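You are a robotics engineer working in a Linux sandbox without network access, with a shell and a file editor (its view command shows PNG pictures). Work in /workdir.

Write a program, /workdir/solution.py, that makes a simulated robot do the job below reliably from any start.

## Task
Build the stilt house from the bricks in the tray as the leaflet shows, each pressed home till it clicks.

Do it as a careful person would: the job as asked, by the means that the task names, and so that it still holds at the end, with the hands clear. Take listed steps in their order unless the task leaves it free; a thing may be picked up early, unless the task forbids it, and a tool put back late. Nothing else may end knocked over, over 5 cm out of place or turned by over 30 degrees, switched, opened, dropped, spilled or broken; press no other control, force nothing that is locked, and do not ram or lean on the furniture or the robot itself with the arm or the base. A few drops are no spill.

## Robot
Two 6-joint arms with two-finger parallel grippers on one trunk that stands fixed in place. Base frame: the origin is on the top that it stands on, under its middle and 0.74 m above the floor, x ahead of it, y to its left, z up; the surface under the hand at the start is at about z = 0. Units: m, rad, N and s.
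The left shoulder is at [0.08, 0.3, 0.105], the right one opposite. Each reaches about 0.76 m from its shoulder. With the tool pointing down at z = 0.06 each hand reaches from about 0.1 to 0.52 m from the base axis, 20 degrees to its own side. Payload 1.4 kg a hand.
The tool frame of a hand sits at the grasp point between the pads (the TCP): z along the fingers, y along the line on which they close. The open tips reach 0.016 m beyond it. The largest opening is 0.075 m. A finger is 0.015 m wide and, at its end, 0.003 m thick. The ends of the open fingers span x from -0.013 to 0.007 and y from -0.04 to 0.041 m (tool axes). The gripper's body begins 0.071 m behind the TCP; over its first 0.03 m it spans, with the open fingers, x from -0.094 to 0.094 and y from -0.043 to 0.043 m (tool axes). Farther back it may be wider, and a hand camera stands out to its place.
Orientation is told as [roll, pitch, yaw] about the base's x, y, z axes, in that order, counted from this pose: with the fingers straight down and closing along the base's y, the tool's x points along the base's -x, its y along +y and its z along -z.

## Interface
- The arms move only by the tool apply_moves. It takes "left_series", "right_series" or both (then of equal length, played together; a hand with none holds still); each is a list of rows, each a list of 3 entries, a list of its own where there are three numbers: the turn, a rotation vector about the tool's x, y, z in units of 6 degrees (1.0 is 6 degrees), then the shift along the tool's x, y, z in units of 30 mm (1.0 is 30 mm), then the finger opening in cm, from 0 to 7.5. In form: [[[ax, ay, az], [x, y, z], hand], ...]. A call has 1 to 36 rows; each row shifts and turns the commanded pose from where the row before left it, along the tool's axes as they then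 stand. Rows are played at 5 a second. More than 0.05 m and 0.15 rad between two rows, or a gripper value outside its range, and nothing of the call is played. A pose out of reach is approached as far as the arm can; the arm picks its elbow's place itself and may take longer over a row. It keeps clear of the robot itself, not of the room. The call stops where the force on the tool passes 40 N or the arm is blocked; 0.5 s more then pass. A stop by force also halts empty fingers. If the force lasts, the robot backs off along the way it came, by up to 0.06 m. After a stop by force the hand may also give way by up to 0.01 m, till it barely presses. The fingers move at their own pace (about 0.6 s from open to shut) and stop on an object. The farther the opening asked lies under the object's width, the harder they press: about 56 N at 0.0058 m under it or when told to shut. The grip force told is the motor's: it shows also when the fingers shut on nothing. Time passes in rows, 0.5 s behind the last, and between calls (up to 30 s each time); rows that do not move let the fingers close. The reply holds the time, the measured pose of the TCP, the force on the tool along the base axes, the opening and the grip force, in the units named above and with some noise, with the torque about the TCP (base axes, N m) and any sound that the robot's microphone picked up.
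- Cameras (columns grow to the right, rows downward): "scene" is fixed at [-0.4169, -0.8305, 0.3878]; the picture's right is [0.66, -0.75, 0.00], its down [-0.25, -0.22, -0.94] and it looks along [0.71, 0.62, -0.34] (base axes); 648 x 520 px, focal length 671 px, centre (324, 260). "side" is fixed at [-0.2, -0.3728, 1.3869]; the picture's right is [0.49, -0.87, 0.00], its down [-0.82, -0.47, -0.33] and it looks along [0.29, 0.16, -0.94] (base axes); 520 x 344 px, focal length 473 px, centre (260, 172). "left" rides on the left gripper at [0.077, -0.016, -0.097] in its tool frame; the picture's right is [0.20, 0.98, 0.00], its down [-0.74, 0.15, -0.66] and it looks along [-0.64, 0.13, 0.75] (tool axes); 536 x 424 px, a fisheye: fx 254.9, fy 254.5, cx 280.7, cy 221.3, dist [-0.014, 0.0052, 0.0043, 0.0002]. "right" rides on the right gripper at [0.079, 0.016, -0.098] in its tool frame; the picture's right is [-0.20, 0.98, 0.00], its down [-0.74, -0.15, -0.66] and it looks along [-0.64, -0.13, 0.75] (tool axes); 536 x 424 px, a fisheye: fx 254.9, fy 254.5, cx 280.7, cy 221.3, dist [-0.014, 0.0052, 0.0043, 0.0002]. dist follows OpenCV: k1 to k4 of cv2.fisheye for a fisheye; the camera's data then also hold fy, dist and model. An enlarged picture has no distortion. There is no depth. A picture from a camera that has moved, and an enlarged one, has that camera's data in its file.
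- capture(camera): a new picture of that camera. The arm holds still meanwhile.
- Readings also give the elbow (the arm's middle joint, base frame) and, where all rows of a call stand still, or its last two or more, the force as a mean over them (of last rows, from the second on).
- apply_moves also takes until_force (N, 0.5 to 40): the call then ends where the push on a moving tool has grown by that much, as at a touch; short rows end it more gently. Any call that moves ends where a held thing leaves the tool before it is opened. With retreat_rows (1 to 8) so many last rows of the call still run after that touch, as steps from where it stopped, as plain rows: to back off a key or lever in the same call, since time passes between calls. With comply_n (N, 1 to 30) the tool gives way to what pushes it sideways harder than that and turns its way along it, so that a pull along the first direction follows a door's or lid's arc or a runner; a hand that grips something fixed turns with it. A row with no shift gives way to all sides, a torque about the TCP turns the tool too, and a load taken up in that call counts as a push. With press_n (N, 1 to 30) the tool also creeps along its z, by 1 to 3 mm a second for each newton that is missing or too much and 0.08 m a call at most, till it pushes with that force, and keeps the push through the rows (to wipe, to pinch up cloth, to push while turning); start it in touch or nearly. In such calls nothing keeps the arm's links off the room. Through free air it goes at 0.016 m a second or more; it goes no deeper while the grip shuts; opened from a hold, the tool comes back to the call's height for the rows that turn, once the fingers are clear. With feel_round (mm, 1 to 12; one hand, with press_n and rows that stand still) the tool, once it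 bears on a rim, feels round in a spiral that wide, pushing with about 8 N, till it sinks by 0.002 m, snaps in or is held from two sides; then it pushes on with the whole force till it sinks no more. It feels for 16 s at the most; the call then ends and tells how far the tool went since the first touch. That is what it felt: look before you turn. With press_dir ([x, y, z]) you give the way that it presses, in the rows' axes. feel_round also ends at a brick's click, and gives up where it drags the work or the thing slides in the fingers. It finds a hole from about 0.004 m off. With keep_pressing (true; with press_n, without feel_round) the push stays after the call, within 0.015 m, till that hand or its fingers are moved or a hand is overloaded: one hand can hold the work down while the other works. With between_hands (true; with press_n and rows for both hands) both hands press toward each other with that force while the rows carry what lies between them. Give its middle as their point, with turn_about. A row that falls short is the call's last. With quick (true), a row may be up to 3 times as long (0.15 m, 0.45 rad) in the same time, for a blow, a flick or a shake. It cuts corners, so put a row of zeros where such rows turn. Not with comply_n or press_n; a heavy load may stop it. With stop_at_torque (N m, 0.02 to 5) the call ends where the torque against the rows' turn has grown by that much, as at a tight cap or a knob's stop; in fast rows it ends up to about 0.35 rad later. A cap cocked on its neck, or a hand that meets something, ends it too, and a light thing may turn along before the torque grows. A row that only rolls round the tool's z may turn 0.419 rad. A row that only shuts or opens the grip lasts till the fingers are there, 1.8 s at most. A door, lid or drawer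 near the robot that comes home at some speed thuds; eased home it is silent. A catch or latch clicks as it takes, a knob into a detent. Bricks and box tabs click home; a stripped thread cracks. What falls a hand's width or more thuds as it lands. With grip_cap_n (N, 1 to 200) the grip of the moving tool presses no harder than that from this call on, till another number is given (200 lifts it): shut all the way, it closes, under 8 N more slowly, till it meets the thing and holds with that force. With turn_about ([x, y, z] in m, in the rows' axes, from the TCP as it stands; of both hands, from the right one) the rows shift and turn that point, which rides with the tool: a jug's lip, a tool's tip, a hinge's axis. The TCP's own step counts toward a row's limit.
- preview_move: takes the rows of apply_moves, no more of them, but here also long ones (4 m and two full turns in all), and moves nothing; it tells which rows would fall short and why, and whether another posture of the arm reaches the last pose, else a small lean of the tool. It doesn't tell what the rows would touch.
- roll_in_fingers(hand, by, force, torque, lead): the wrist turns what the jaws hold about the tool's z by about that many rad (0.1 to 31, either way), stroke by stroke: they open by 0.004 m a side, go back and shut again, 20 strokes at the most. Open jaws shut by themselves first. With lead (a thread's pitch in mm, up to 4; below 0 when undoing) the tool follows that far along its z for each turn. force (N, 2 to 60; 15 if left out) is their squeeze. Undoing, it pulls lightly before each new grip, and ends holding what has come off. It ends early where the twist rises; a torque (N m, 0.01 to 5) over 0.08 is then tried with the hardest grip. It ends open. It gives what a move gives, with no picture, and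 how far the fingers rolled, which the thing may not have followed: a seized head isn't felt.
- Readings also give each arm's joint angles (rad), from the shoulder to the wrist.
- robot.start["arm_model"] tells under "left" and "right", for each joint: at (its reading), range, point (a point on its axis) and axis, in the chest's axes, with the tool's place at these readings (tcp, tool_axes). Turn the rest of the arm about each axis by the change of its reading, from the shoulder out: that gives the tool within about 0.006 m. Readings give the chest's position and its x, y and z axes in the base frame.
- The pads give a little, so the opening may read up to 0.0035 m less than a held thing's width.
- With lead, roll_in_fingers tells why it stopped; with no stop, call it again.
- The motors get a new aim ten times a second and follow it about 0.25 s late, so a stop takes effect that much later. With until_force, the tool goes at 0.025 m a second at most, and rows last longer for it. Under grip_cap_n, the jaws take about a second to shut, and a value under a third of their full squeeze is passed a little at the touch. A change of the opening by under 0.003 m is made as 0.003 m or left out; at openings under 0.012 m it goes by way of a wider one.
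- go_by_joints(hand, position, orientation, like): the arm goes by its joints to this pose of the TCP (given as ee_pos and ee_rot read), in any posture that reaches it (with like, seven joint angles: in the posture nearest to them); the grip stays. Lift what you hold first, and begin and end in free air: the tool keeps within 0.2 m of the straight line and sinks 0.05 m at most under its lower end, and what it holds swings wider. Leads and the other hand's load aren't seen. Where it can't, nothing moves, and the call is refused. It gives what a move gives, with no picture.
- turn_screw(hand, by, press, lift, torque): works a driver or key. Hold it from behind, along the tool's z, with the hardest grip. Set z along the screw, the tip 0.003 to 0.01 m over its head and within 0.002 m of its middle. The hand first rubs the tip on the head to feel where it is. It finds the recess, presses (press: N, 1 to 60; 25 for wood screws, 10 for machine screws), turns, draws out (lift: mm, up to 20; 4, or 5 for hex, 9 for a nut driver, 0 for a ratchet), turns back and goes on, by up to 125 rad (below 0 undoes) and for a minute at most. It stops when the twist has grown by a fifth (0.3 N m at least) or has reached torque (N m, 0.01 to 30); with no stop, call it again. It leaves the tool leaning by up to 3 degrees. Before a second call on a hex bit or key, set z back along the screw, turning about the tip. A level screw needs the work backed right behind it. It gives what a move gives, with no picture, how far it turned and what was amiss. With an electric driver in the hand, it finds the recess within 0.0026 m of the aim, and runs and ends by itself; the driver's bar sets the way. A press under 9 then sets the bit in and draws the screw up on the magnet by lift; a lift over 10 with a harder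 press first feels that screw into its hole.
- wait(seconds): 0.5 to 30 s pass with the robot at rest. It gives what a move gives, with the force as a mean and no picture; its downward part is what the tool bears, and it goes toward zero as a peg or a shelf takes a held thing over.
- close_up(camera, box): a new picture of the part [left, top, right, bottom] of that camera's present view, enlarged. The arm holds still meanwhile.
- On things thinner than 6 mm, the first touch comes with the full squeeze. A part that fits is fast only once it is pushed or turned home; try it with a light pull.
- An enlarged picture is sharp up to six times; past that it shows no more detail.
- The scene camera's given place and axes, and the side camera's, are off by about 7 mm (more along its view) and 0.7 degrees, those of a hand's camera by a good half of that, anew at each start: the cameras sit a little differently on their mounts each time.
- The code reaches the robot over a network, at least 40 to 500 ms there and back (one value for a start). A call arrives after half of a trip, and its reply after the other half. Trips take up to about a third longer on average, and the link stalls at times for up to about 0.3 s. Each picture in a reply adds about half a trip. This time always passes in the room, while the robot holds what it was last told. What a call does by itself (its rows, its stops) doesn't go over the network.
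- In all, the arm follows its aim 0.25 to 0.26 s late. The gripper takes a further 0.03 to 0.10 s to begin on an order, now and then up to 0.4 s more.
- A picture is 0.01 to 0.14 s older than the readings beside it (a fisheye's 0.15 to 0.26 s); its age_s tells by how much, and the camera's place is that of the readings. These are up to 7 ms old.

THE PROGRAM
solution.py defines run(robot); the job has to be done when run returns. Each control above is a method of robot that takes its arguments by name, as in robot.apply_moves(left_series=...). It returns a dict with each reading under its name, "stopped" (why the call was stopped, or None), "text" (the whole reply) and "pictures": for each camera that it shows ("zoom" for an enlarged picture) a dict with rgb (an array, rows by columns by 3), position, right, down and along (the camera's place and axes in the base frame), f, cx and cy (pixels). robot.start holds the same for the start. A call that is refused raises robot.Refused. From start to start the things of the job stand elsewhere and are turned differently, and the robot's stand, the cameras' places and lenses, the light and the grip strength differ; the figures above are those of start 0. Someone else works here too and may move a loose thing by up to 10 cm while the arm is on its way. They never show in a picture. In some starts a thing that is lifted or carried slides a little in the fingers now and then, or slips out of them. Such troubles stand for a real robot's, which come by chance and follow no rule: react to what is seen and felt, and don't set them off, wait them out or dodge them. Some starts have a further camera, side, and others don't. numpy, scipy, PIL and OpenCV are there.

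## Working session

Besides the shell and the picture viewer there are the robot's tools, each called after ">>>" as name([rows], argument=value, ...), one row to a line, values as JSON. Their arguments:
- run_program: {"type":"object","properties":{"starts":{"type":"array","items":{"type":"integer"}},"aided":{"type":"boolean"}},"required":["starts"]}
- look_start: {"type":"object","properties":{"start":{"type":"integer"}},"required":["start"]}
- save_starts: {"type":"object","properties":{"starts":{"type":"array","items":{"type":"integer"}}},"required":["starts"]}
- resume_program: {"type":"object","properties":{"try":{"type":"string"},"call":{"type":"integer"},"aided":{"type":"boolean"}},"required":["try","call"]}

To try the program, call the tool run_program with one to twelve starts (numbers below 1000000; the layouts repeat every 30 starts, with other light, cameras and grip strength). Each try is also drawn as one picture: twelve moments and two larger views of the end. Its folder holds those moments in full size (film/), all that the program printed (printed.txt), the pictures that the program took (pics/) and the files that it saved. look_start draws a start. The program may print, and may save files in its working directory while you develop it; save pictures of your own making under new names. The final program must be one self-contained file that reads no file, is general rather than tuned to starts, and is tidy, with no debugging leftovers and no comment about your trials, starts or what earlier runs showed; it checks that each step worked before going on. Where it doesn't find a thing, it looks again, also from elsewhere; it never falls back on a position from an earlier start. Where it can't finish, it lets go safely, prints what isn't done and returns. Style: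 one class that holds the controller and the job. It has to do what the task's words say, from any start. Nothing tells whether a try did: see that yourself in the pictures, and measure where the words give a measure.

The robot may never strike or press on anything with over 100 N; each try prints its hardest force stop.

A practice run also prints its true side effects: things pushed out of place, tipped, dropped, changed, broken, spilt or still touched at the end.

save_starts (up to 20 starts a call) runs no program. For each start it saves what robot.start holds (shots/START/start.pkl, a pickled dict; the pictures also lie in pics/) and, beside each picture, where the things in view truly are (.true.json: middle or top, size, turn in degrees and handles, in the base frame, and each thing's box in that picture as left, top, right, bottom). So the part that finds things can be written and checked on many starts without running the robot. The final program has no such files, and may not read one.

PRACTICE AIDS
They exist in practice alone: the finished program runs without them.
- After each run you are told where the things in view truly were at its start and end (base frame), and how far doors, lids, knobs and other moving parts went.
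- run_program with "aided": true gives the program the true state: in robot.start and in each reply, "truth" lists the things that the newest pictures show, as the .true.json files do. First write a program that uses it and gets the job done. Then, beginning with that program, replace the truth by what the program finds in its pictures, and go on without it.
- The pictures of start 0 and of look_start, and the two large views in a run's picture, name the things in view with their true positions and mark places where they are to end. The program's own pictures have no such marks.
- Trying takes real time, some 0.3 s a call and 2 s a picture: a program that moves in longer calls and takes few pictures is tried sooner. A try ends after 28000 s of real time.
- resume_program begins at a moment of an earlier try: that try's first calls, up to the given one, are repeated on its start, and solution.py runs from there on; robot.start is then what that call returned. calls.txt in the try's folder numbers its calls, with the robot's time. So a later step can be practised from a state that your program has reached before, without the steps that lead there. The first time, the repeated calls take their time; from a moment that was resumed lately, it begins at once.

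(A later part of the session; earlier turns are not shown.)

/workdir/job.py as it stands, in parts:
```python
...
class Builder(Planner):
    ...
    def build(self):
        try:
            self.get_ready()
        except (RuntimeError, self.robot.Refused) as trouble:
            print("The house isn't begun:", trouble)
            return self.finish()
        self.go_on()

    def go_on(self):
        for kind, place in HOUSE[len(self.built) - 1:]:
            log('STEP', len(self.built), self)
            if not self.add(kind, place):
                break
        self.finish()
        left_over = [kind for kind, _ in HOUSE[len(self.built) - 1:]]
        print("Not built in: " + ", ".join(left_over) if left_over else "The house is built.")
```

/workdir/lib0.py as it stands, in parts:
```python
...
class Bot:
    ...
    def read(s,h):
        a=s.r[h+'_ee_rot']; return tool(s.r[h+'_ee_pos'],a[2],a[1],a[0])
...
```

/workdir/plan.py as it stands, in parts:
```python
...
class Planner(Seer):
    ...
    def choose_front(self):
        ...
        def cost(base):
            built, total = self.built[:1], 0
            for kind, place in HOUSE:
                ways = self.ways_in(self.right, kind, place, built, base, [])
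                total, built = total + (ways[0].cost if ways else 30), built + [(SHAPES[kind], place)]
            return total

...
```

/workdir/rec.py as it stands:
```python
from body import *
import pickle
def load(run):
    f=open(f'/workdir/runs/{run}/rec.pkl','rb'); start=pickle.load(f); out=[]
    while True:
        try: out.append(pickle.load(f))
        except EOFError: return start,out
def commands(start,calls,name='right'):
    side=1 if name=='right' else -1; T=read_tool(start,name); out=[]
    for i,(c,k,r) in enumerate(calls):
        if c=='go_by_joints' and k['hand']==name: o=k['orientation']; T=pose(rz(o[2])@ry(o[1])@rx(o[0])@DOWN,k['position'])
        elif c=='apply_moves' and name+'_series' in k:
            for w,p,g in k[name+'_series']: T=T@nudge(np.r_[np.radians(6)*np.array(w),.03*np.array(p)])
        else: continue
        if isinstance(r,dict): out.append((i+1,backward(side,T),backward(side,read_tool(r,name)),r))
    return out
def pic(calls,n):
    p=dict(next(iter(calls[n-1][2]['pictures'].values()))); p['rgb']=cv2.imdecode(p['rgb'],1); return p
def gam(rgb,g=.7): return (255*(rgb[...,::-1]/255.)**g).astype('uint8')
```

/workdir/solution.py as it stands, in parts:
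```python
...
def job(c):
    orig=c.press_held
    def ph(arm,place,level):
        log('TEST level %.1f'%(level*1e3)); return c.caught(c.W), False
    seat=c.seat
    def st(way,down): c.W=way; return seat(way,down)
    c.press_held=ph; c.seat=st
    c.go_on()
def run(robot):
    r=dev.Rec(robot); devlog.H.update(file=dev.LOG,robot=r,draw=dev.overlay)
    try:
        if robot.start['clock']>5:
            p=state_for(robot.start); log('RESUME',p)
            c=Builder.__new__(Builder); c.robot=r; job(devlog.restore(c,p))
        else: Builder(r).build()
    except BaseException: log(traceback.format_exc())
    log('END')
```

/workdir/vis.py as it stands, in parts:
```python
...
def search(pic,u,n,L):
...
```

```bash
cd /workdir && sed -n 331,600p geo.py
```

```text
def sample(image, pixels):
    pixels = pixels.astype(np.float32)
    return cv2.remap(image, pixels[..., 0], pixels[..., 1], cv2.INTER_LINEAR, borderMode=cv2.BORDER_REPLICATE)


def make_patch(view, centre, radius, scale):
    """The part of a view round a point, as if seen head-on at so many pixels a metre."""
    aim = apply(inverse(view.camera), centre)
    ahead = aim / norm(aim)
    right = np.cross((0, 1, 0), ahead)
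    right /= norm(right)
    R = np.c_[right, np.cross(ahead, right), ahead]
    half, f = int(radius * scale), scale * norm(aim)
    grid = (np.arange(2 * half) + 0.5 - half) / f
    pixels = project(view.picture, np.stack(np.broadcast_arrays(grid[None], grid[:, None], 1.0), -1) @ R.T)
    source = view.picture["rgb"].astype(np.float32)
    shrink = norm(pixels[half, half + 1] - pixels[half, half])
    source = cv2.GaussianBlur(source, (0, 0), max(0.6, 0.8 * shrink))
    valid = ((pixels > 1) & (pixels < np.array(source.shape[1::-1]) - 2)).all(-1)
    rgb = sample(source, pixels)
    valid = cv2.erode(valid.astype(np.uint8), np.ones((7, 7), np.uint8), borderValue=0)
    return NS(camera=view.camera @ pose(R), lens=dict(f=f, cx=half, cy=half), rgb=rgb, tones=tones_of(rgb), valid=valid,
              scale=scale, cache={})


def seen_edges(patch, edges, T, solids):
    """Those edge points of a model at T that lie in the patch and that no (shape, pose) hides."""
    back = inverse(patch.camera)
    points = apply(back @ T, edges[:, :3])
    pixels = np.clip(project(patch.lens, points), 0, len(patch.valid) - 1).astype(int)
    keep = np.flatnonzero((patch.valid[pixels[:, 1], pixels[:, 0]] > 0) & (points[:, 2] > 0.02))
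    for shape, place in solids:
        keep = keep[~hidden(shape, back @ place, points[keep])]
    return edges[keep]


def edge_pixels(patch, edges, T):
    """Pixels of edge points, their normals (toward the brighter side) and whether that side is known."""
    e = moved_edges(inverse(patch.camera) @ T, edges)
    pixels = project(patch.lens, e[:, :3])
    along = project(patch.lens, e[:, :3] + 1e-4 * e[:, 3:6]) - pixels
    normals = along[:, ::-1] * (-1, 1) / (norm(along)[:, None] + 1e-12)
    side = ((project(patch.lens, e[:, :3] + 1e-4 * e[:, 6:]) - pixels) * normals).sum(1)
    return pixels, normals * np.where(side < 0, -1, 1)[:, None], edges[:, 6:].any(1)


def saturate(contrast):
    return contrast / (contrast + 0.12)


def find_edges(patch, pixels, normals, signed, reach):
    """Offset and strength of the likeliest edge along each normal."""
    steps = np.arange(-reach - 2, reach + 3)
    line = pixels[:, None] + steps[:, None] * normals[:, None]
    across = normals[:, None, ::-1] * (1, -1)
    profile = sum(sample(patch.tones, line + k * across) for k in (-1.5, 0, 1.5)) / 3
    slope = profile[:, 2:] - profile[:, :-2]
    strength = np.where(signed[:, None], np.maximum(slope[..., 0], -0.25 * slope[..., 0]), norm(slope))
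    inner = strength[:, 1:-1]
    score = ((inner >= strength[:, :-2]) & (inner > strength[:, 2:])) * saturate(inner)
    score = score * np.exp(-0.5 * (steps[2:-2] / (0.6 * reach)) ** 2)
    i, j = np.arange(len(pixels)), score.argmax(1)
    a, b, c = strength[i, j], strength[i, j + 1], strength[i, j + 2]
    found = score[i, j] > 0
    return (steps[j + 2] + 0.5 * (a - c) / np.minimum(a - 2 * b + c, -1e-6)) * found, b * found


def refine(sights, T, prior, spread, reaches=(5, 4, 3, 2, 2)):
    """Fit a model's pose to the edges in one or more (patch, edge points).

    spread tells how far the pose may lie from prior: three turns and three shifts, in its axes.
    """
    stiffness = 4 / np.square(spread)
    for reach in reaches:
        matches = []
        for patch, edges in sights:
            pixels, normals, signed = edge_pixels(patch, edges, T)
            offsets, strength = find_edges(patch, pixels, normals, signed, reach)
            matches.append((normals, (pixels * normals).sum(1) + offsets, saturate(strength) * (strength > 0.02)))
        for _ in range(3):
            A, b, merits = np.zeros((6, 6)), stiffness * gap(T, prior), []
            for (patch, edges), (normals, wanted, trust) in zip(sights, matches):
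                to_camera = inverse(patch.camera) @ T
                points = apply(to_camera, edges[:, :3])
                miss = wanted - (project(patch.lens, points) * normals).sum(1)
                pull = np.c_[normals, -(normals * points[:, :2]).sum(1) / points[:, 2]]
                pull = patch.lens["f"] / points[:, 2:] * pull @ to_camera[:3, :3]
                J = np.c_[np.cross(edges[:, :3], pull), pull]
                weighted = J.T * trust / (1 + (miss / (0.3 * reach)) ** 2)
                A, b = A + weighted @ J, b + weighted @ miss
                merits.append(trust * np.exp(-0.5 * (miss / 0.8) ** 2))
            T = T @ nudge(np.linalg.solve(A + np.diag(stiffness), b))
    merits = np.concatenate(merits)
    return NS(T=T, score=merits.mean(), merits=merits, information=A / 4, count=len(merits))


def responses(patch, margin):
    """Half-size maps of how well an edge fits each pixel: 16 signed directions, then 8 unsigned."""
    if margin not in patch.cache:
        small = cv2.resize(patch.tones, None, fx=0.5, fy=0.5, interpolation=cv2.INTER_AREA)
        gx, gy = cv2.Sobel(small, -1, 1, 0) / 4, cv2.Sobel(small, -1, 0, 1) / 4
        grey, full = np.hypot(gx[..., 0], gy[..., 0]) + 1e-4, np.sqrt((gx ** 2 + gy ** 2).sum(2)) + 1e-4
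        angles = np.arange(16) * np.pi / 8
        maps = [np.maximum((gx[..., 0] * np.cos(a) + gy[..., 0] * np.sin(a)) / grey, 0) ** 3 * saturate(grey)
                for a in angles]
        maps += [(norm(gx * np.cos(a) + gy * np.sin(a)) / full) ** 4 * saturate(full) for a in angles[:8]]
        valid = patch.valid[::2, ::2]
        maps = [cv2.GaussianBlur(m, (0, 0), 0.8) - 0.8 * cv2.GaussianBlur(m, (0, 0), 5) for m in maps]
        patch.cache[margin] = np.array([np.pad(m * valid, margin) for m in maps], np.float32)
    return patch.cache[margin]


def slide(patch, edges, T, reach):
    """Shift a model across the patch to where its edges fit best: the score and the pose."""
    margin = int(reach * patch.scale / 2)
    maps = responses(patch, margin)
    edges = edges[::max(1, len(edges) // 400)]
    pixels, normals, signed = edge_pixels(patch, edges, T)
    bins = np.round(np.arctan2(normals[:, 1], normals[:, 0]) * 8 / np.pi).astype(int)
    bins = np.where(signed, bins % 16, 16 + bins % 8)
    cells = np.clip(np.round(pixels / 2 - 0.25), 0, len(patch.valid) // 2 - 1).astype(int)
    total = np.zeros((2 * margin + 1,) * 2, np.float32)
    for k, (x, y) in zip(bins, cells):
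        total += maps[k, y:y + 2 * margin + 1, x:x + 2 * margin + 1]
    row, column = np.unravel_index(total.argmax(), total.shape)
    depth = apply(inverse(patch.camera) @ T, edges[:, :3].mean(0))[2]
    step = patch.camera[:3, :2] @ (np.array([column, row]) - margin) * 2 * depth / patch.lens["f"]
    return total.max() / len(edges), shift(*step) @ T


def tones_of(rgb):
    """Lightness, redness and yellowness, on a log scale."""
    r, g, b = np.moveaxis(np.log(rgb + 20.0), -1, 0)
    return np.stack([np.log(rgb.mean(-1) + 20), 1.2 * (r - g), 0.7 * (r + g) - 1.4 * b], -1).astype(np.float32)


def cover(view, solids):
    """The pixels of a view that these (shape, pose) fill."""
    mask = np.zeros(view.picture["rgb"].shape[:2], np.uint8)
    for shape, T in solids:
        corners = apply(inverse(view.camera) @ T, shape.corners)
        corners = corners[corners[:, 2] > 0]
        if len(corners) > 2:
            pixels = np.clip(project(view.picture, corners), -5000, 5000)
            cv2.fillConvexPoly(mask, cv2.convexHull(pixels.round().astype(np.int32)), 1)
    return mask


def usable(view, solids=()):
    """The pixels of a view that show neither the hand, these solids nor the lens's rim."""
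    picture = view.picture
    free = 1 - cover(view, view.hand + list(solids))
    free[[0, -1]] = free[:, [0, -1]] = 0
    if "dist" in picture:
        free &= cv2.circle(0 * free, (int(picture["cx"]), int(picture["cy"])), int(picture["f"]), 1, -1)
    return cv2.erode(free, np.ones((7, 7), np.uint8))


def on_level(view, pixels, z):
    """Where the rays through these pixels meet a level plane."""
    picture = view.picture
    u = (np.reshape(pixels, (-1, 2)) + 0.5 - (picture["cx"], picture["cy"])) / (picture["f"], picture.get("fy", picture["f"]))
    if "dist" in picture:
        u = cv2.fisheye.undistortPoints(u[None], np.eye(3), np.array(picture["dist"], float))[0]
    rays = np.c_[u, np.ones(len(u))] @ view.camera[:3, :3].T
    return view.camera[:3, 3] + rays * (z - view.camera[2, 3]) / np.minimum(rays[:, 2:], -0.05)


def colour_names(view, free):
    """For each pixel the number of the kind whose colour it has."""
    tones = tones_of(cv2.GaussianBlur(view.picture["rgb"], (0, 0), 1.0))
    busy = cv2.GaussianBlur(cv2.cornerMinEigenVal(tones[..., 0].copy(), 7, ksize=3), (0, 0), 2) > 0.03 ** 2
    plain, ground = (free > 0) & ~busy, np.median(tones[free > 0], 0)
    for tolerance in ((1.1, 0.15, 0.3), (0.4, 0.08, 0.1)):
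        weight = plain * (np.abs(tones - ground) < tolerance).all(2)
        sums = cv2.resize(np.dstack([tones * weight[..., None], weight]).astype(np.float32), None, fx=0.25, fy=0.25,
                          interpolation=cv2.INTER_AREA)
        sums = cv2.GaussianBlur(sums, (0, 0), 4) + 0.03 * cv2.GaussianBlur(sums, (0, 0), 12)
        ground = cv2.resize(sums[..., :3] / (sums[..., 3:] + 1e-9), free.shape[::-1])
    costs = [(((tones - ground - colour) / spread) ** 2).sum(2) + np.log(spread).sum()
             for colour, spread in zip(COLOURS, COLOUR_SPREADS)]
    return np.argmin(costs, 0)


def blobs(mask, least):
    """The outlines of a mask's patches of at least so many pixels, the largest first."""
    mask = mask.astype(np.uint8)
    for operation, size in ((cv2.MORPH_OPEN, 3), (cv2.MORPH_CLOSE, 5), (cv2.MORPH_OPEN, 7)):
        mask = cv2.morphologyEx(mask, operation, cv2.getStructuringElement(cv2.MORPH_ELLIPSE, (size, size)))
    outlines = cv2.findContours(mask, cv2.RETR_EXTERNAL, cv2.CHAIN_APPROX_NONE)[0]
    return sorted((o[:, 0] for o in outlines if cv2.contourArea(o) >= least), key=cv2.contourArea, reverse=True)


def greens(view, solids=()):
    tones = tones_of(cv2.GaussianBlur(view.picture["rgb"], (0, 0), 0.8))
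    return (tones[..., 1] < -0.2) * (tones[..., 2] > -0.45) * usable(view, solids)


def green_patches(view):
    """Outlines of the green patches that have about the base plate's size, each with a pose for it."""
    found = []
    for outline in blobs(greens(view), 300):
        flat = on_level(view, outline, 0.01)[:, :2].astype(np.float32)
        middle, size, angle = cv2.minAreaRect(flat)
        misfit = np.abs(np.log(np.array(size) / 0.13 + 1e-6)).sum() + 2 - 2 * cv2.contourArea(flat) / (np.prod(size) + 1e-9)
        if misfit < 1.2:
            found.append((misfit, outline, pose(rz(np.radians(angle)), (*middle, TRAY))))
    return [f[1:] for f in sorted(found, key=lambda f: f[0])]


def fit_outline(view, shape, outline, guess):
    """The pose near a guess at which a shape has this outline in the picture."""
    t = np.arange(48) * np.pi / 24
    ways = np.array([np.cos(t), np.sin(t)])
    size = view.picture["f"] / norm(guess[:3, 3] - view.camera[:3, 3]) * 0.001

    def misses(x):
        pixels = project(view.picture, apply(inverse(view.camera) @ guess @ nudge(x), shape.corners))
        return np.r_[((pixels @ ways).max(0) - (outline @ ways).max(0) - 0.7) / size, x / (0.06, 0.06, 0.1, 0.05, 0.05, 0.02)]

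    return guess @ nudge(least_squares(misses, np.zeros(6), loss="cauchy", x_scale=0.01).x)


def find_tray(views, inside):
    """The pose of the tray round a point, with x toward its far side."""
    cell, count = 0.002, 340
    steps = cell * np.arange(-count, count + 1)
    grid = np.stack(np.broadcast_arrays(inside[0] + steps, inside[1] + steps[:, None], RIM), -1)
    total, weights = 0, 0.05
    for view in views:
        points = apply(inverse(view.camera), grid)
        pixels, steep = project(view.picture, points), view.camera[2, 3] / norm(points)
        light = cv2.GaussianBlur(sample(tones_of(view.picture["rgb"])[..., 0], pixels), (0, 0), 1)
        weight = cv2.erode(sample(usable(view), pixels), np.ones((5, 5))) * (steep > 0.3) * steep ** 2
        total += weight * np.minimum(cv2.morphologyEx(light, cv2.MORPH_TOPHAT, np.ones((6, 6))), 0.12)
        weights += weight
    ridges, (a, b) = (total / weights).astype(np.float32), np.round(TRAY_HALF / cell).astype(int)

    def best_at(degrees):
        turned = cv2.warpAffine(ridges, cv2.getRotationMatrix2D((count, count), degrees, 1), ridges.shape)
        sides = []
        for axis, run, away in ((1, (1, 2 * b), a), (0, (2 * a, 1), b)):
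            line = cv2.blur(turned, run)
            line = np.clip(line - np.maximum(np.roll(line, 4, axis), np.roll(line, -4, axis)), 0, 0.05)
            line = cv2.GaussianBlur(line, (0, 0), 1.5) + 0.003
            sides += [np.roll(line, k, axis)[count - b:count + b, count - a:count + a] for k in (away, -away)]
        _, score, _, at = cv2.minMaxLoc(np.prod(sides, 0))
        return score, degrees, cell * (at[0] - a), cell * (at[1] - b)

    rough = max(map(best_at, np.arange(-75, 75, 1.0)))[1]
    _, degrees, x, y = max(map(best_at, rough + np.arange(-0.8, 0.9, 0.2)))
    return pose(rz(np.radians(degrees)), (*inside[:2], 0)) @ shift(x, y)
```

```bash
cd /workdir && cat > build.py <<'EOF'
"""merge the development files into one file with one class"""
import ast, re, sys
out = sys.argv[1] if len(sys.argv) > 1 else 'final.py'
FILES = ['geo', 'arm', 'body', 'see', 'plan', 'job']
HEAD = '''"""Builds the stilt house from the bricks in the tray.

The hand cameras find the base plate and the parts by fitting models of their edges. Views of the base
plate teach each arm's errors. Each part is taken, measured against the house in one picture, set lightly
on its studs till it sinks over them, pressed till it clicks, and inspected. A part that lies badly, or in
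the way, is first set down anew.
"""
'''
funcs, methods = [], []
for name in FILES:
    lines = [l for l in open(name + '.py').read().split('\n')
             if not re.search(r'(?<![.\w])(log|overlay)\(|^from \w+ import \*|^from devlog|\.moved = ', l)]
    at = [i for i, l in enumerate(lines) if l.startswith('class ')]
    if at:
        funcs.append('\n'.join(lines[:at[0]]).strip('\n'))
        methods.append('\n'.join(lines[at[0] + 1:]).strip('\n'))
    else:
        funcs.append('\n'.join(lines).strip('\n'))
body = '\n\n'.join(methods)
# one __init__
m = re.search(r'    def __init__\(self, robot\):\n        super\(\).__init__\(robot\)\n((?:        .*\n)+)\n', body)
body = body.replace(m.group(0), '')
first = re.search(r'    def __init__\(self, robot\):\n(?:        .*\n)+', body)
body = body[:first.end()] + m.group(1) + body[first.end():]
body = body.replace('        self.go_on()\n\n    def go_on(self):\n', '').replace('in HOUSE[len(self.built) - 1:]:\n            if not self.add', 'in HOUSE:\n            if not self.add')
text = (HEAD + '\n\n\n'.join(funcs) + '\n\n\nclass Builder:\n    """The controller of both arms, and the job."""\n\n' + body
        + '\n\n\ndef run(robot):\n    cv2.setNumThreads(1)\n    Builder(robot).build()\n')
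text = re.sub(r'\n{4,}', '\n\n\n', text)
ast.parse(text)
open(out, 'w').write(text)
print(out, text.count('\n'), 'lines')
EOF
python3 build.py && python3 -c "import final" && python3 -m pyflakes final.py 2>&1 | head; grep -n "log\|overlay\|moved\b" final.py | head -20; awk 'length>150' final.py | wc -l
```

```text
final.py 1867 lines
python3.13: No module named pyflakes
469:    """Lightness, redness and yellowness, on a log scale."""
470:    r, g, b = np.moveaxis(np.log(rgb + 20.0), -1, 0)
471:    return np.stack([np.log(rgb.mean(-1) + 20), 1.2 * (r - g), 0.7 * (r + g) - 1.4 * b], -1).astype(np.float32)
517:    costs = [(((tones - ground - colour) / spread) ** 2).sum(2) + np.log(spread).sum()
526:        mask = cv2.morphologyEx(mask, operation, cv2.getStructuringElement(cv2.MORPH_ELLIPSE, (size, size)))
542:        misfit = np.abs(np.log(np.array(size) / 0.13 + 1e-6)).sum() + 2 - 2 * cv2.contourArea(flat) / (np.prod(size) + 1e-9)
572:        total += weight * np.minimum(cv2.morphologyEx(light, cv2.MORPH_TOPHAT, np.ones((6, 6))), 0.12)
734:    """A pose moved along the line of sight to a height."""
0
```

>>> resume_program(try="028_start148", call=319)

```text
start 148: the program ran to its end; ended at 2131 s after 1166 calls; force stops 0; side effects: none; picture: runs/030_start148/film.png
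truly, at the start (base frame, m): green base plate middle [0.364, -0.194, 0.009], turned 127.0 degrees; brown two-by-two brick middle [0.293, -0.339, 0.016], turned -99.0 degrees; brown two-by-two brick middle [0.181, -0.439, 0.012], turned 90.0 degrees; brown two-by-two brick middle [0.281, 0.232, 0.012], turned -120.0 degrees; brown two-by-two brick middle [0.427, -0.368, 0.016], turned -7.0 degrees; beige three-by-six building plate middle [0.398, -0.457, 0.009], turned -16.0 degrees; beige three-by-six building plate middle [0.397, 0.122, 0.009], turned 170.0 degrees; white one-by-four window frame middle [0.091, 0.059, 0.021], turned -175.0 degrees; white one-by-four window frame middle [0.271, -0.517, 0.025], turned -11.0 degrees; yellow one-by-four window frame middle [0.296, 0.017, 0.025], turned 36.0 degrees; yellow one-by-four window frame middle [0.408, 0.24, 0.021], turned -19.0 degrees; red three-by-four sloped brick middle [0.368, -0.337, 0.016], turned -177.0 degrees; red three-by-four sloped brick middle [0.368, 0.012, 0.016], turned 3.0 degrees; black two-by-four building plate middle [0.24, -0.457, 0.009], turned 88.0 degrees; grey two-by-two sloped brick middle [0.239, -0.318, 0.016], turned 91.0 degrees; blue two-by-two brick middle [0.261, 0.12, 0.016], turned -159.0 degrees
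truly, at the end (base frame, m): green base plate middle [0.367, -0.223, 0.009], turned 136.0 degrees; brown two-by-two brick middle [0.424, -0.233, 0.022], turned -134.0 degrees; brown two-by-two brick middle [0.378, -0.189, 0.022], turned 136.0 degrees; brown two-by-two brick middle [0.333, -0.234, 0.022], turned -134.0 degrees; brown two-by-two brick middle [0.379, -0.279, 0.022], turned 46.0 degrees; beige three-by-six building plate middle [0.395, -0.217, 0.035], turned -44.0 degrees; beige three-by-six building plate middle [0.362, -0.251, 0.035], turned -44.0 degrees; white one-by-four window frame middle [0.373, -0.228, 0.057], turned -134.0 degrees; white one-by-four window frame middle [0.407, -0.262, 0.057], turned 46.0 degrees; yellow one-by-four window frame middle [0.418, -0.216, 0.057], turned -44.0 degrees; yellow one-by-four window frame middle [0.362, -0.274, 0.057], turned 136.0 degrees; red three-by-four sloped brick middle [0.373, -0.262, 0.086], turned -134.0 degrees; red three-by-four sloped brick middle [0.407, -0.228, 0.086], turned 46.0 degrees; black two-by-four building plate middle [0.39, -0.245, 0.099], turned 136.0 degrees; grey two-by-two sloped brick middle [0.333, -0.189, 0.022], turned 136.0 degrees; blue two-by-two brick middle [0.299, -0.223, 0.022], turned 136.0 degrees
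The house is built.
```

```bash
cd /workdir && ls runs | tail -3 && cat ev.sh && grep -E "STEP|SET|TROUBLE|rows|caught|TEST|PLAN|Trace|Error" runs/030_start148/log.txt | cut -c1-170
```

```text
028_start148
029_start148
030_start148
#!/bin/bash
# ev.sh run [n] : plan/trouble/set events
grep "PLAN\|TROUBLE\|SET\|Traceback\|Error" runs/$1/log.txt | sed 's/array//g; s/np.float64//g; s/ None//g; s/[][(),'"'"']//g; s/\.[0-9][0-9] / /g; s/PLAN [a-z]* //' | awk '{$2="";$3="";print}' | tr -s ' ' | cut -c1-90 | head -${2:-200}
   0    0   1 STEP 6
   0    0   2 PLAN beige ('beige', 'left', array([136.74, -18.41]), array([393.31, 139.28]), np.float64(3.7), 'lean 0')
   4  471   2    rows 0.39 0.51 787 784
  13  490   3    rows 0.48 0.39 722 725
  16  496   3 PLAN beige ('beige', 'right', 'direct', array([136.73, -18.41]), np.float64(4.7), 'lean 0')
  20  507   4    rows 0.50 0.39 786 792
  28  524   5    rows 0.52 0.41 693 700
  34  534   5 TEST level -0.9
  36  536   6    caught
  50  554   6 SET beige 1 0.1
  50  554   6 STEP 7
  50  554   7 PLAN white ('white', 'right', 'direct', array([ 297.76, -508.71]), np.float64(1.9), 'lean 0')
  53  558   7    rows 0.46 0.28 456 458
  70  587   8 TEST level 0.0
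  86  611   9 TEST level -0.3
  92  619  10 TEST level -0.0
 104  634  11 TEST level -1.5
 106  636  11    caught
 116  650  12 TEST level -1.4
 118  652  12    caught
 122  658  12 TEST level -1.5
 124  660  12    caught
 128  664  13 TEST level -1.5
 130  666  13    caught
 144  685  14 SET white 1 0.6
 144  685  14 STEP 8
 144  685  14 PLAN white ('white', 'right', 'direct', array([106.26,  63.3 ]), np.float64(2.3), 'lean 0')
 147  689  14    rows 0.41 0.25 456 456
 168  727  18 TEST level -2.6
 170  729  18    caught
 183  746  19 SET white 1 0.3
 183  746  19 STEP 9
 183  746  19 PLAN yellow ('yellow', 'right', 'direct', array([314.71,  27.35]), np.float64(2.4), 'lean 14')
 186  750  20    rows 0.53 0.34 454 454
 209  790  25    caught
 211  793  26 TROUBLE the house isn't where it was None None
 216  800  29    rows 0.38 0.27 2723 2832
 225  817  30 PLAN yellow ('yellow', 'right', 'direct', array([277.83, -96.45]), np.float64(2.6), 'lean 14')
 228  820  30    rows 0.49 0.30 454 454
 242  847  34 TEST level -0.6
 246  853  35 TEST level -2.0
 250  859  36 TEST level -2.0
 254  864  37 TEST level -0.8
 258  871  38 TEST level -1.3
 262  876  38 TEST level -1.3
 264  878  39    caught
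 268  883  39 TEST level -1.4
 270  885  40    caught
 274  891  40 TEST level -1.3
 276  893  41    caught
 280  899  41 TEST level -1.4
 282  901  42    caught
 288  910  42 TEST level -1.3
 290  911  43    caught
 302  927  44 TEST level -1.6
 304  929  45    caught
 312  939  45 SET yellow 1 0.2
 312  939  45 STEP 10
 312  939  46 PLAN yellow ('yellow', 'left', array([295.69,  63.79]), array([421.05, 255.17]), np.float64(1.8), 'lean 0')
 316  947  46    rows 0.48 0.34 457 456
 327  968  47 PLAN yellow ('yellow', 'right', 'direct', array([295.6 ,  63.81]), np.float64(2.7), 'lean 14')
 331  979  47    rows 0.50 0.33 454 455
 346 1008  48 TEST level -1.1
 348 1010  49    caught
 358 1023  49 SET yellow 1 0.3
 358 1023  49 STEP 11
 358 1023  49 PLAN red ('red', 'right', 'direct', array([382.33,  24.16]), np.float64(2.1), 'lean 14')
 361 1026  50    rows 0.48 0.26 381 381
 379 1058  51 TEST level -0.9
 381 1060  52    caught
 385 1066  52 TEST level -1.1
 387 1068  53    caught
 397 1081  53 SET red 1 -0.5
 397 1081  53 STEP 12
 397 1081  53 PLAN red ('red', 'right', 'direct', array([ 395.56, -325.5 ]), np.float64(2.9), 'lean 0')
 400 1086  54    rows 0.58 0.36 365 346
 416 1115  55 TEST level -0.9
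 420 1120  56 TEST level -1.0
 424 1125  56 TEST level -0.8
 432 1137  57 TEST level -0.8
 442 1152  58 TEST level -0.8
 456 1170  59 TEST level -1.1
 460 1176  60 TEST level -0.9
 464 1181  60 TEST level -0.9
 468 1186  60 TEST level -1.2
 472 1192  61 TEST level -0.9
 476 1197  61 TEST level -1.5
 478 1199  62    caught
 492 1217  62 SET red 1 -0.1
 492 1217  62 STEP 13
 492 1217  62 PLAN black ('black', 'right', 'direct', array([ 266.28, -450.06]), np.float64(2.6), 'lean 0')
 495 1223  63    rows 0.51 0.37 449 443
 505 1242  63    rows 0.47 0.35 360 388
 517 1261  64 TEST level -0.2
 527 1276  65 TEST level -1.2
 529 1278  65    caught
 538 1289  66 SET black 1 -1.5
 538 1289  66 STEP 14
 538 1289  66 PLAN grey ('grey', 'right', 'direct', array([ 262.27, -309.49]), np.float64(3.2), 'lean 27')
 541 1293  66    rows 0.61 0.23 222 189
 555 1318  67 TEST level -1.3
 559 1323  67 TEST level -1.3
 567 1334  68 TEST level -1.2
 571 1340  68 TEST level -1.1
 581 1354  69 TEST level -1.3
 583 1356  70    caught
 587 1362  70 TEST level -1.1
 601 1380  72 TEST level -1.3
 603 1382  72    caught
 607 1388  73 TEST level -1.1
 611 1393  73 TEST level -1.2
 615 1398  73 TEST level -1.6
 617 1400  74    caught
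 621 1406  75 TEST level -1.3
 625 1412  75 TEST level -1.7
 627 1414  76    caught
 631 1419  76 TEST level -1.2
 635 1424  77 TEST level -1.3
 639 1430  77 TEST level -1.2
 643 1435  77 TEST level -1.3
 655 1450  78 TEST level -1.4
 657 1452  79    caught
 661 1458  80 TEST level -1.2
 679 1485  81 TEST level -1.3
 683 1490  81 TEST level -1.5
 685 1492  82    caught
 699 1512  83 TEST level -1.4
 701 1513  84    caught
 707 1522  85 TEST level -1.5
 709 1524  85    caught
 719 1537  86 SET grey 1 0.6
 719 1537  86 STEP 15
 719 1537  86 PLAN blue ('blue', 'right', 'direct', array([273.57, 132.34]), np.float64(2.8), 'lean 27')
 722 1541  86    rows 0.56 0.27 275 276
 736 1565  87 TEST level -1.5
 738 1567  88    caught
 742 1572  88 TEST level -1.4
 746 1577  89 TEST level -1.3
 750 1582  89 TEST level -1.3
 754 1587  89 TEST level -1.7
 756 1589  90    caught
 760 1594  90 TEST level -1.5
 762 1596  91    caught
 768 1605  91 TEST level -1.6
 770 1607  92    caught
 774 1612  92 TEST level -1.6
 776 1614  93    caught
 780 1620  94 TEST level -1.4
 784 1625  94 TEST level -1.4
 799 1645  95 TEST level -1.2
 803 1650  95 TEST level -1.2
 809 1658  96 TEST level -1.5
 811 1660  97    caught
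 819 1672  97 TEST level -1.1
 823 1676  97 TEST level -1.4
 829 1684  98 TEST level -1.1
 843 1702  99 TEST level -1.5
 847 1707  99 TEST level -1.3
 855 1718 100 TEST level -1.3
 863 1728 100 TEST level -1.5
 865 1730 101    caught
 869 1736 101 TEST level -1.0
 873 1741 102 TEST level -1.6
 875 1742 102    caught
 897 1772 104 TEST level -1.8
 899 1774 104    caught
 903 1779 104 TEST level -1.7
 905 1781 105    caught
 909 1786 105 TEST level -1.6
 911 1788 106    caught
 915 1794 106 TEST level -1.6
 919 1799 106 TEST level -1.7
 921 1801 107    caught
 925 1807 107 TEST level -1.9
 927 1809 108    caught
 934 1818 108 TROUBLE the blue part doesn't go in None None
 938 1822 110    rows 0.49 0.28 2887 2948
 947 1840 111 PLAN blue ('blue', 'right', 'direct', array([ 321.18, -335.87]), np.float64(2.9), 'lean 27')
 950 1846 112    rows 0.57 0.28 277 277
 965 1871 113 TEST level -1.4
 967 1872 113    caught
 981 1892 114 TEST level -1.3
 983 1894 115    caught
 987 1900 115 TEST level -1.4
 995 1910 116    caught
 999 1915 116 TEST level -1.5
1016 1938 117 TEST level -1.5
1018 1940 118    caught
1022 1946 118 TEST level -1.6
1024 1948 119    caught
1028 1953 119 TEST level -1.3
1030 1955 120    caught
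1036 1963 120 TEST level -1.7
1038 1965 121    caught
1044 1973 121 TEST level -1.3
1046 1975 122    caught
1052 1984 122 TEST level -1.4
1054 1985 123    caught
1070 2006 124 TEST level -1.3
1074 2011 124 TEST level -1.2
1078 2016 124 TEST level -1.5
1080 2018 125    caught
1084 2024 125 TEST level -1.3
1090 2031 125 TEST level -1.6
1092 2033 126    caught
1096 2038 126 TEST level -1.5
1100 2043 127 TEST level -1.5
1102 2045 127    caught
1106 2051 127 TEST level -1.5
1108 2052 128    caught
1120 2068 129 TEST level -1.5
1126 2076 129 TEST level -1.2
1134 2086 130 TEST level -1.2
1140 2094 130 TEST level -1.7
1142 2096 131    caught
1150 2107 131 TEST level -3.4
1152 2109 132    caught
1165 2126 132 SET blue 1 0.5
```

View /workdir/runs/030_start148/film.png

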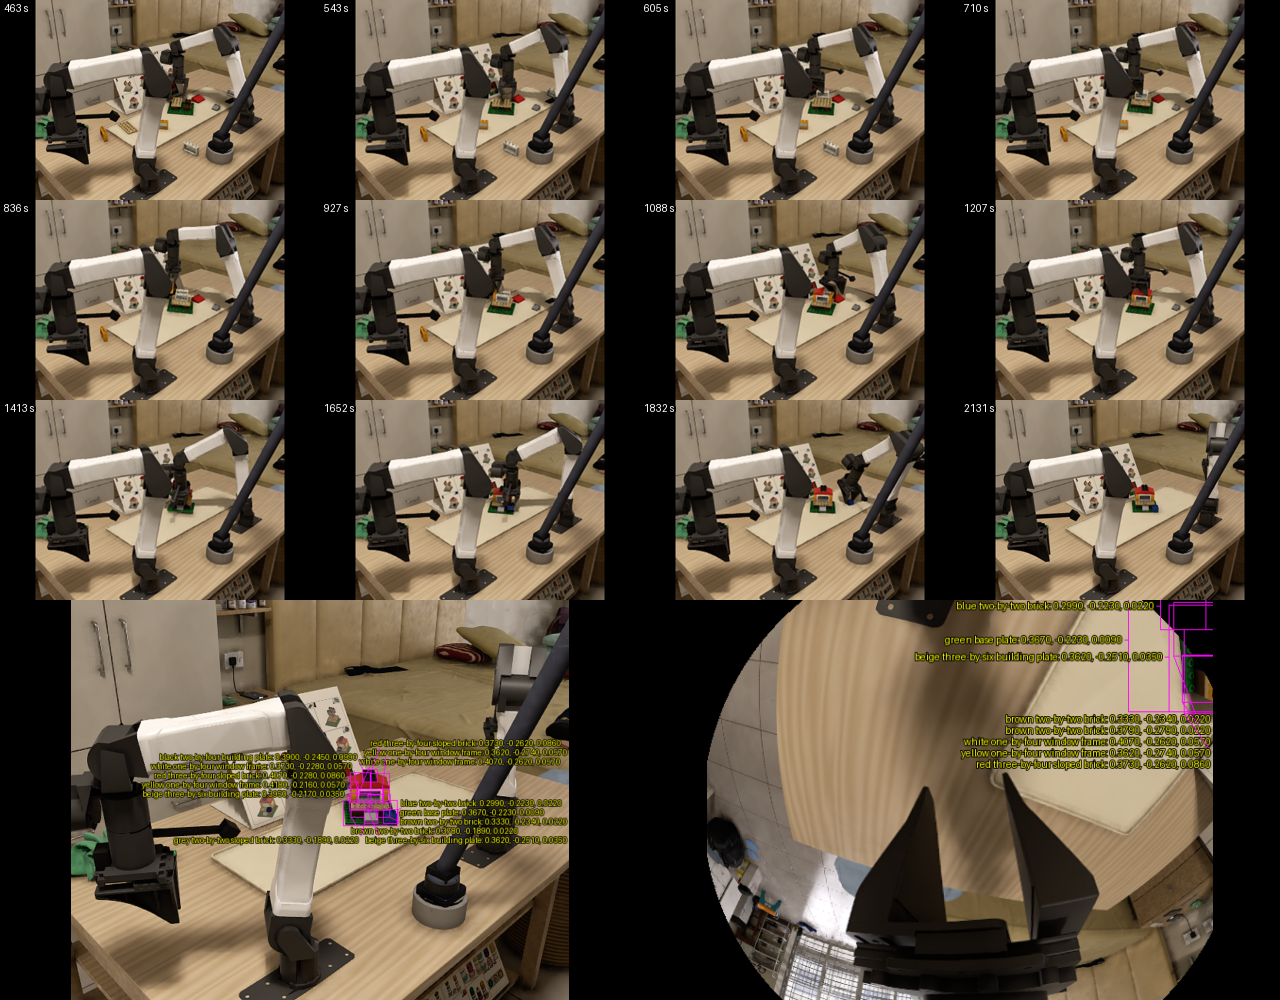

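```bash
cd /workdir && awk '$1>=196 && $1<=216 || $1>=732 && $1<=776' runs/030_start148/log.txt | cut -c1-190
```

```text
 196  772  21    rehearse [ 0.14  3.31 -0.33  0.38  0.96  1.21]
 197  772  21    measure 0.27 off [ 4.44  8.93 -1.86  0.68  0.52  7.17] level 2.5 F1 house [ 1.97  0.02 -0.74  0.49]
 201  778  23    measure 0.29 off [-13.49   3.22   5.36  -1.96  -1.03  13.34] level 8.8 F-2 house [-0.41 -0.27 -0.07  0.36]
 203  781  23    held 0.52 [11.51 -3.82 -0.94 -0.07 -0.28  0.24]
 203  781  24    measure 0.32 off [-26.02  -3.08   0.2   -2.06   8.67  49.18] level 44.6 F-3 house [ 4.72 -0.31 -0.94 -0.68]
 204  784  24    rehearse [ 1.31  1.02 -2.39  0.8  -1.09  1.39]
 205  784  24    measure 0.29 off [ 6.39  7.2   9.   -1.18 -0.94  6.8 ] level 2.1 F1 house [-5.93  0.26  0.94  0.83]
 209  790  25    caught
 211  793  26 TROUBLE the house isn't where it was None None
 216  800  29    rows 0.38 0.27 2723 2832
 216  800  29    house 0.38 [-6.94 12.55  2.62  0.92 -0.27 -4.06]
 732 1559  87    measure 0.45 off [-3.77  8.35  0.95 -0.34 -1.46  8.19] level 3.6 F1 house [ 4.34 -1.04 -1.18  0.29]
 734 1562  87    measure 0.43 off [-5.18 -5.79  4.9  -5.14 -1.19  4.66] level 0.1 F8 house [-2.56  0.26  0.41 -0.22]
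 736 1565  87    measure 0.45 off [-3.99  0.55  0.55 -0.35 -0.03  3.  ] level -1.5 F9 house [-3.89 -0.47  0.51  0.04]
 736 1565  87 TEST level -1.5
 738 1567  88    caught
 740 1569  88    measure 0.44 off [-10.67   2.32  -0.19  -0.83  -1.66   4.73] level 0.1 F6 house [1.64 0.43 0.18 0.08]
 742 1572  88    measure 0.46 off [-5.1  -0.54  1.67 -0.38 -0.07  3.12] level -1.4 F9 house [ 1.73 -0.28 -0.29 -0.1 ]
 742 1572  88 TEST level -1.4
 744 1574  89    measure 0.45 off [ -3.58  -6.1  -12.32  -0.19  -1.08  15.71] level 11.1 F-3 house [ 9.25  0.4  -0.17  0.15]
 746 1577  89    measure 0.45 off [-0.58  5.66  3.95 -0.32 -0.03  3.22] level -1.3 F9 house [-2.16 -0.21  0.7   0.02]
 746 1577  89 TEST level -1.3
 748 1579  89    measure 0.45 off [ 1.38  2.15 -4.96 -0.19 -0.43 16.84] level 12.3 F-2 house [ 4.89  0.12 -0.29  0.25]
 750 1582  89    measure 0.46 off [-1.5   7.12 -0.7  -0.29 -0.01  3.29] level -1.3 F6 house [-5.3  -0.45  0.66 -0.27]
 750 1582  89 TEST level -1.3
 752 1584  89    measure 0.46 off [ 2.22  6.02 -7.14  0.08 -0.52 17.9 ] level 13.3 F-2 house [ 3.49  0.08 -0.79  0.25]
 754 1587  89    measure 0.46 off [-5.32 -0.97  3.83 -0.3   0.    2.84] level -1.7 F10 house [-4.49 -0.11  1.05 -0.49]
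 754 1587  89 TEST level -1.7
 756 1589  90    measure 0.34 off [ -0.41  -7.5  112.32 -14.16  -6.06  11.14] level 6.6 F-3 house [-112.73    1.75   20.73    5.6 ]
 756 1589  90    caught
 758 1592  90    measure 0.44 off [-6.2   0.55 -0.57 -0.79  1.15  4.28] level -0.3 F5 house [ 5.57  0.09 -1.03  0.36]
 760 1594  90    measure 0.46 off [-7.   -3.3   5.32 -0.36 -0.02  3.05] level -1.5 F10 house [-4.61 -0.15  0.94 -0.03]
 760 1594  90 TEST level -1.5
 762 1596  91    measure 0.27 off [ -1.26  -9.75 114.16  -8.13  -6.33  10.9 ] level 6.3 F-2 house [-114.47    1.47   14.6     4.66]
 762 1596  91    caught
 764 1599  91    measure 0.43 off [-9.8  -3.19 -5.25 -1.5  -0.79  4.67] level 0.1 F6 house [ 8.54  1.13  1.33 -0.13]
 766 1602  91    measure 0.44 off [-12.26  -2.17   8.91  -0.34  -1.51   4.74] level 0.1 F11 house [-2.62 -0.18  0.46 -0.25]
 768 1605  91    measure 0.45 off [-4.3   7.67 -0.34 -0.22 -0.01  2.96] level -1.6 F9 house [ 1.53 -0.02 -0.34  0.43]
 768 1605  91 TEST level -1.6
 770 1607  92    measure 0.34 off [  2.18   3.81 110.47 -13.69  -6.06  10.71] level 6.2 F-3 house [-112.58    1.68   19.61    4.7 ]
 770 1607  92    caught
 772 1609  92    measure 0.44 off [-7.01 10.9   0.31 -0.34 -0.05  3.7 ] level -0.9 F3 house [-0.35  0.56  0.51 -0.25]
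 774 1612  92    measure 0.46 off [-7.32  6.75 -1.62 -0.25 -0.02  2.97] level -1.6 F10 house [-0.26 -0.52 -0.28  0.06]
 774 1612  92 TEST level -1.6
 776 1614  93    measure 0.33 off [ -1.08   2.72 111.89  -7.78  -6.18  10.4 ] level 5.9 F-4 house [-115.87    0.71   13.67    5.11]
 776 1614  93    caught
```

```bash
cd /workdir && ls runs/030_start148 | grep -E "^0(19[0-9]|20[0-9]|21[0-9])_" ; cat sh.py; awk '$1>=186 && $1<=197' runs/030_start148/log.txt | cut -c1-190; for r in runs/028*; do echo $r; grep "measure" $r/log.txt | awk '{print $5}' | sort -n | awk '{a[NR]=$1} END{print NR, a[1], a[int(NR*.05)+1], a[int(NR*.25)], a[int(NR/2)]}'; done
```

```text
0195_held.jpg
0195_measure.jpg
0197_measure.jpg
0199_measure.jpg
0201_measure.jpg
0203_held.jpg
0203_measure.jpg
0205_measure.jpg
0207_measure.jpg
0209_measure.jpg
0211_measure.jpg
0216_house.jpg
0218_held.jpg
"""sh.py run n1 n2 ... : recorded pictures (numbers) or overlay files (names) side by side -> v/a.jpg"""
from rec import *; import sys,glob
run=sys.argv[1]; start,calls=load(run); ims=[]
for a in sys.argv[2:]:
    if a.isdigit():
        im=gam(pic(calls,int(a))['rgb'],.65); im=cv2.resize(im,(int(500*im.shape[1]/im.shape[0]),500)); cv2.putText(im,a,(4,20),0,.7,(0,255,255),2)
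    else: im=cv2.imread(glob.glob(f'/workdir/runs/{run}/*{a[1:]}_*.jpg')[0])
    ims.append(im)
rows=[[]]
for im in ims:
    if sum(i.shape[1] for i in rows[-1])+im.shape[1]>1650: rows.append([])
    rows[-1].append(im)
rows=[np.hstack(r) for r in rows]; W=max(r.shape[1] for r in rows)
cv2.imwrite('/workdir/v/a.jpg',np.vstack([np.pad(r,((0,0),(0,W-r.shape[1]),(0,0))) for r in rows]))
 186  750  20    rows 0.53 0.34 454 454
 186  750  20    locate 0.53 [-0.12 -0.15  5.09 -4.96 -2.62  0.33]
 188  752  20    locate 0.53 [ 0.27 -0.04  1.89 -0.91  1.33  0.06]
 189  755  20    rehearse [-1.53  5.07  1.94  0.12 -0.09  0.42]
 190  758  20    at grip [-2.69  0.93 -2.2  -2.21 -0.2   1.4 ]
 191  761  20    at grip [-2.02  5.89 -0.33 -0.21 -0.41  0.56]
 192  762  20    width 14.6 of 15.6 49.8
 195  768  20    held 0.52 [ 8.99 -3.33 -2.5  -0.08 -0.36  0.33]
 195  768  21    measure 0.30 off [-26.23  -7.54   5.18  -0.74  10.44  38.17] level 33.5 F-2 house [-7.52  0.93  0.63  2.1 ]
 196  772  21    rehearse [ 0.14  3.31 -0.33  0.38  0.96  1.21]
 197  772  21    measure 0.27 off [ 4.44  8.93 -1.86  0.68  0.52  7.17] level 2.5 F1 house [ 1.97  0.02 -0.74  0.49]
runs/028_start126
44 0.40 0.40 0.43 0.45
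runs/028_start139
96 0.39 0.41 0.48 0.51
runs/028_start142
29 the 0.43 0.47 0.55
runs/028_start145
69 0.42 0.43 0.48 0.52
runs/028_start147
91 0.39 0.41 0.44 0.46
runs/028_start148
104 0.41 0.43 0.48 0.50
```

```bash
cd /workdir && python3 sh.py 030_start148 @0195_measure 2>/dev/null; python3 - <<'EOF'
import cv2,numpy as np
r='/workdir/runs/030_start148/'
cv2.imwrite('/workdir/v/a.jpg',np.vstack([np.hstack([cv2.imread(r+n+'.jpg') for n in ('0195_measure','0197_measure','0205_measure')]),np.hstack([cv2.imread(r+n+'.jpg') for n in ('0209_measure','0211_measure','0216_house')])]))
EOF
awk '$1>=168 && $1<=184' runs/030_start148/log.txt | cut -c1-190
```

```text
 168  727  18    measure 0.36 off [-24.75  26.08   4.1   -0.01  -0.03   2.58] level -2.6 F9 house [-10.19   0.1    0.33   0.32]
 168  727  18 TEST level -2.6
 170  729  18    caught
 172  731  19    measure 0.36 off [-24.97  27.2    2.49  -0.    -0.01   2.56] level -2.6 F1 house [6.13 0.93 0.98 0.26]
 173  733  19    push 6 None [-0.4, 0.1, 10.3] [0.01, -0.03, 0.01] tilt [-6.68  0.39 -1.87  0.15  0.85 -1.63]
 174  734  19    push 12 None [2.1, 1.0, 18.9] [0.13, -0.25, 0.01] tilt [-10.75  -1.29  -1.85  -0.38   1.32  -1.18]
 175  736  19    push 18 None [-0.5, 0.4, 24.3] [0.18, -0.43, 0.03] tilt [-16.17  -5.79   0.1   -1.11   2.03  -0.01]
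 176  737  19    push 18 None [-0.3, 1.3, 24.1] [0.16, -0.37, 0.05] tilt [-14.54 -10.79   1.95  -3.48   4.66  -0.09]
 177  739  19    push 18 None [-3.9, -2.8, 21.4] [0.28, -0.61, 0.04] tilt [-18.26  -5.66  -1.87   1.43   0.18  -0.16]
 178  740  19    push 18 None [-5.2, -0.3, 21.1] [0.14, -0.54, 0.01] tilt [-20.47   3.32   2.43   1.96   4.82  -0.29]
 179  742  19    push 18 click [1.0, -0.4, 23.6] [0.18, -0.36, 0.07] tilt [-11.98 -13.93  -1.16  -3.1    0.     0.57]
 180  743  19    push 0 None [3.8, 0.5, 1.9] [0.05, -0.02, 0.0] tilt [ -4.9  -14.43  -2.23  -2.37  -1.37  -0.3 ]
 183  746  19    inspect 0.45 0.36 [  5.54 -14.35   0.07  -0.51   0.2    0.3 ] house [ 0.65 -0.23 -0.97  0.  ]
 183  746  19 SET white 1 0.3
 183  746  19 STEP 9
 183  746  19 PLAN yellow ('yellow', 'right', 'direct', array([314.71,  27.35]), np.float64(2.4), 'lean 14')
```

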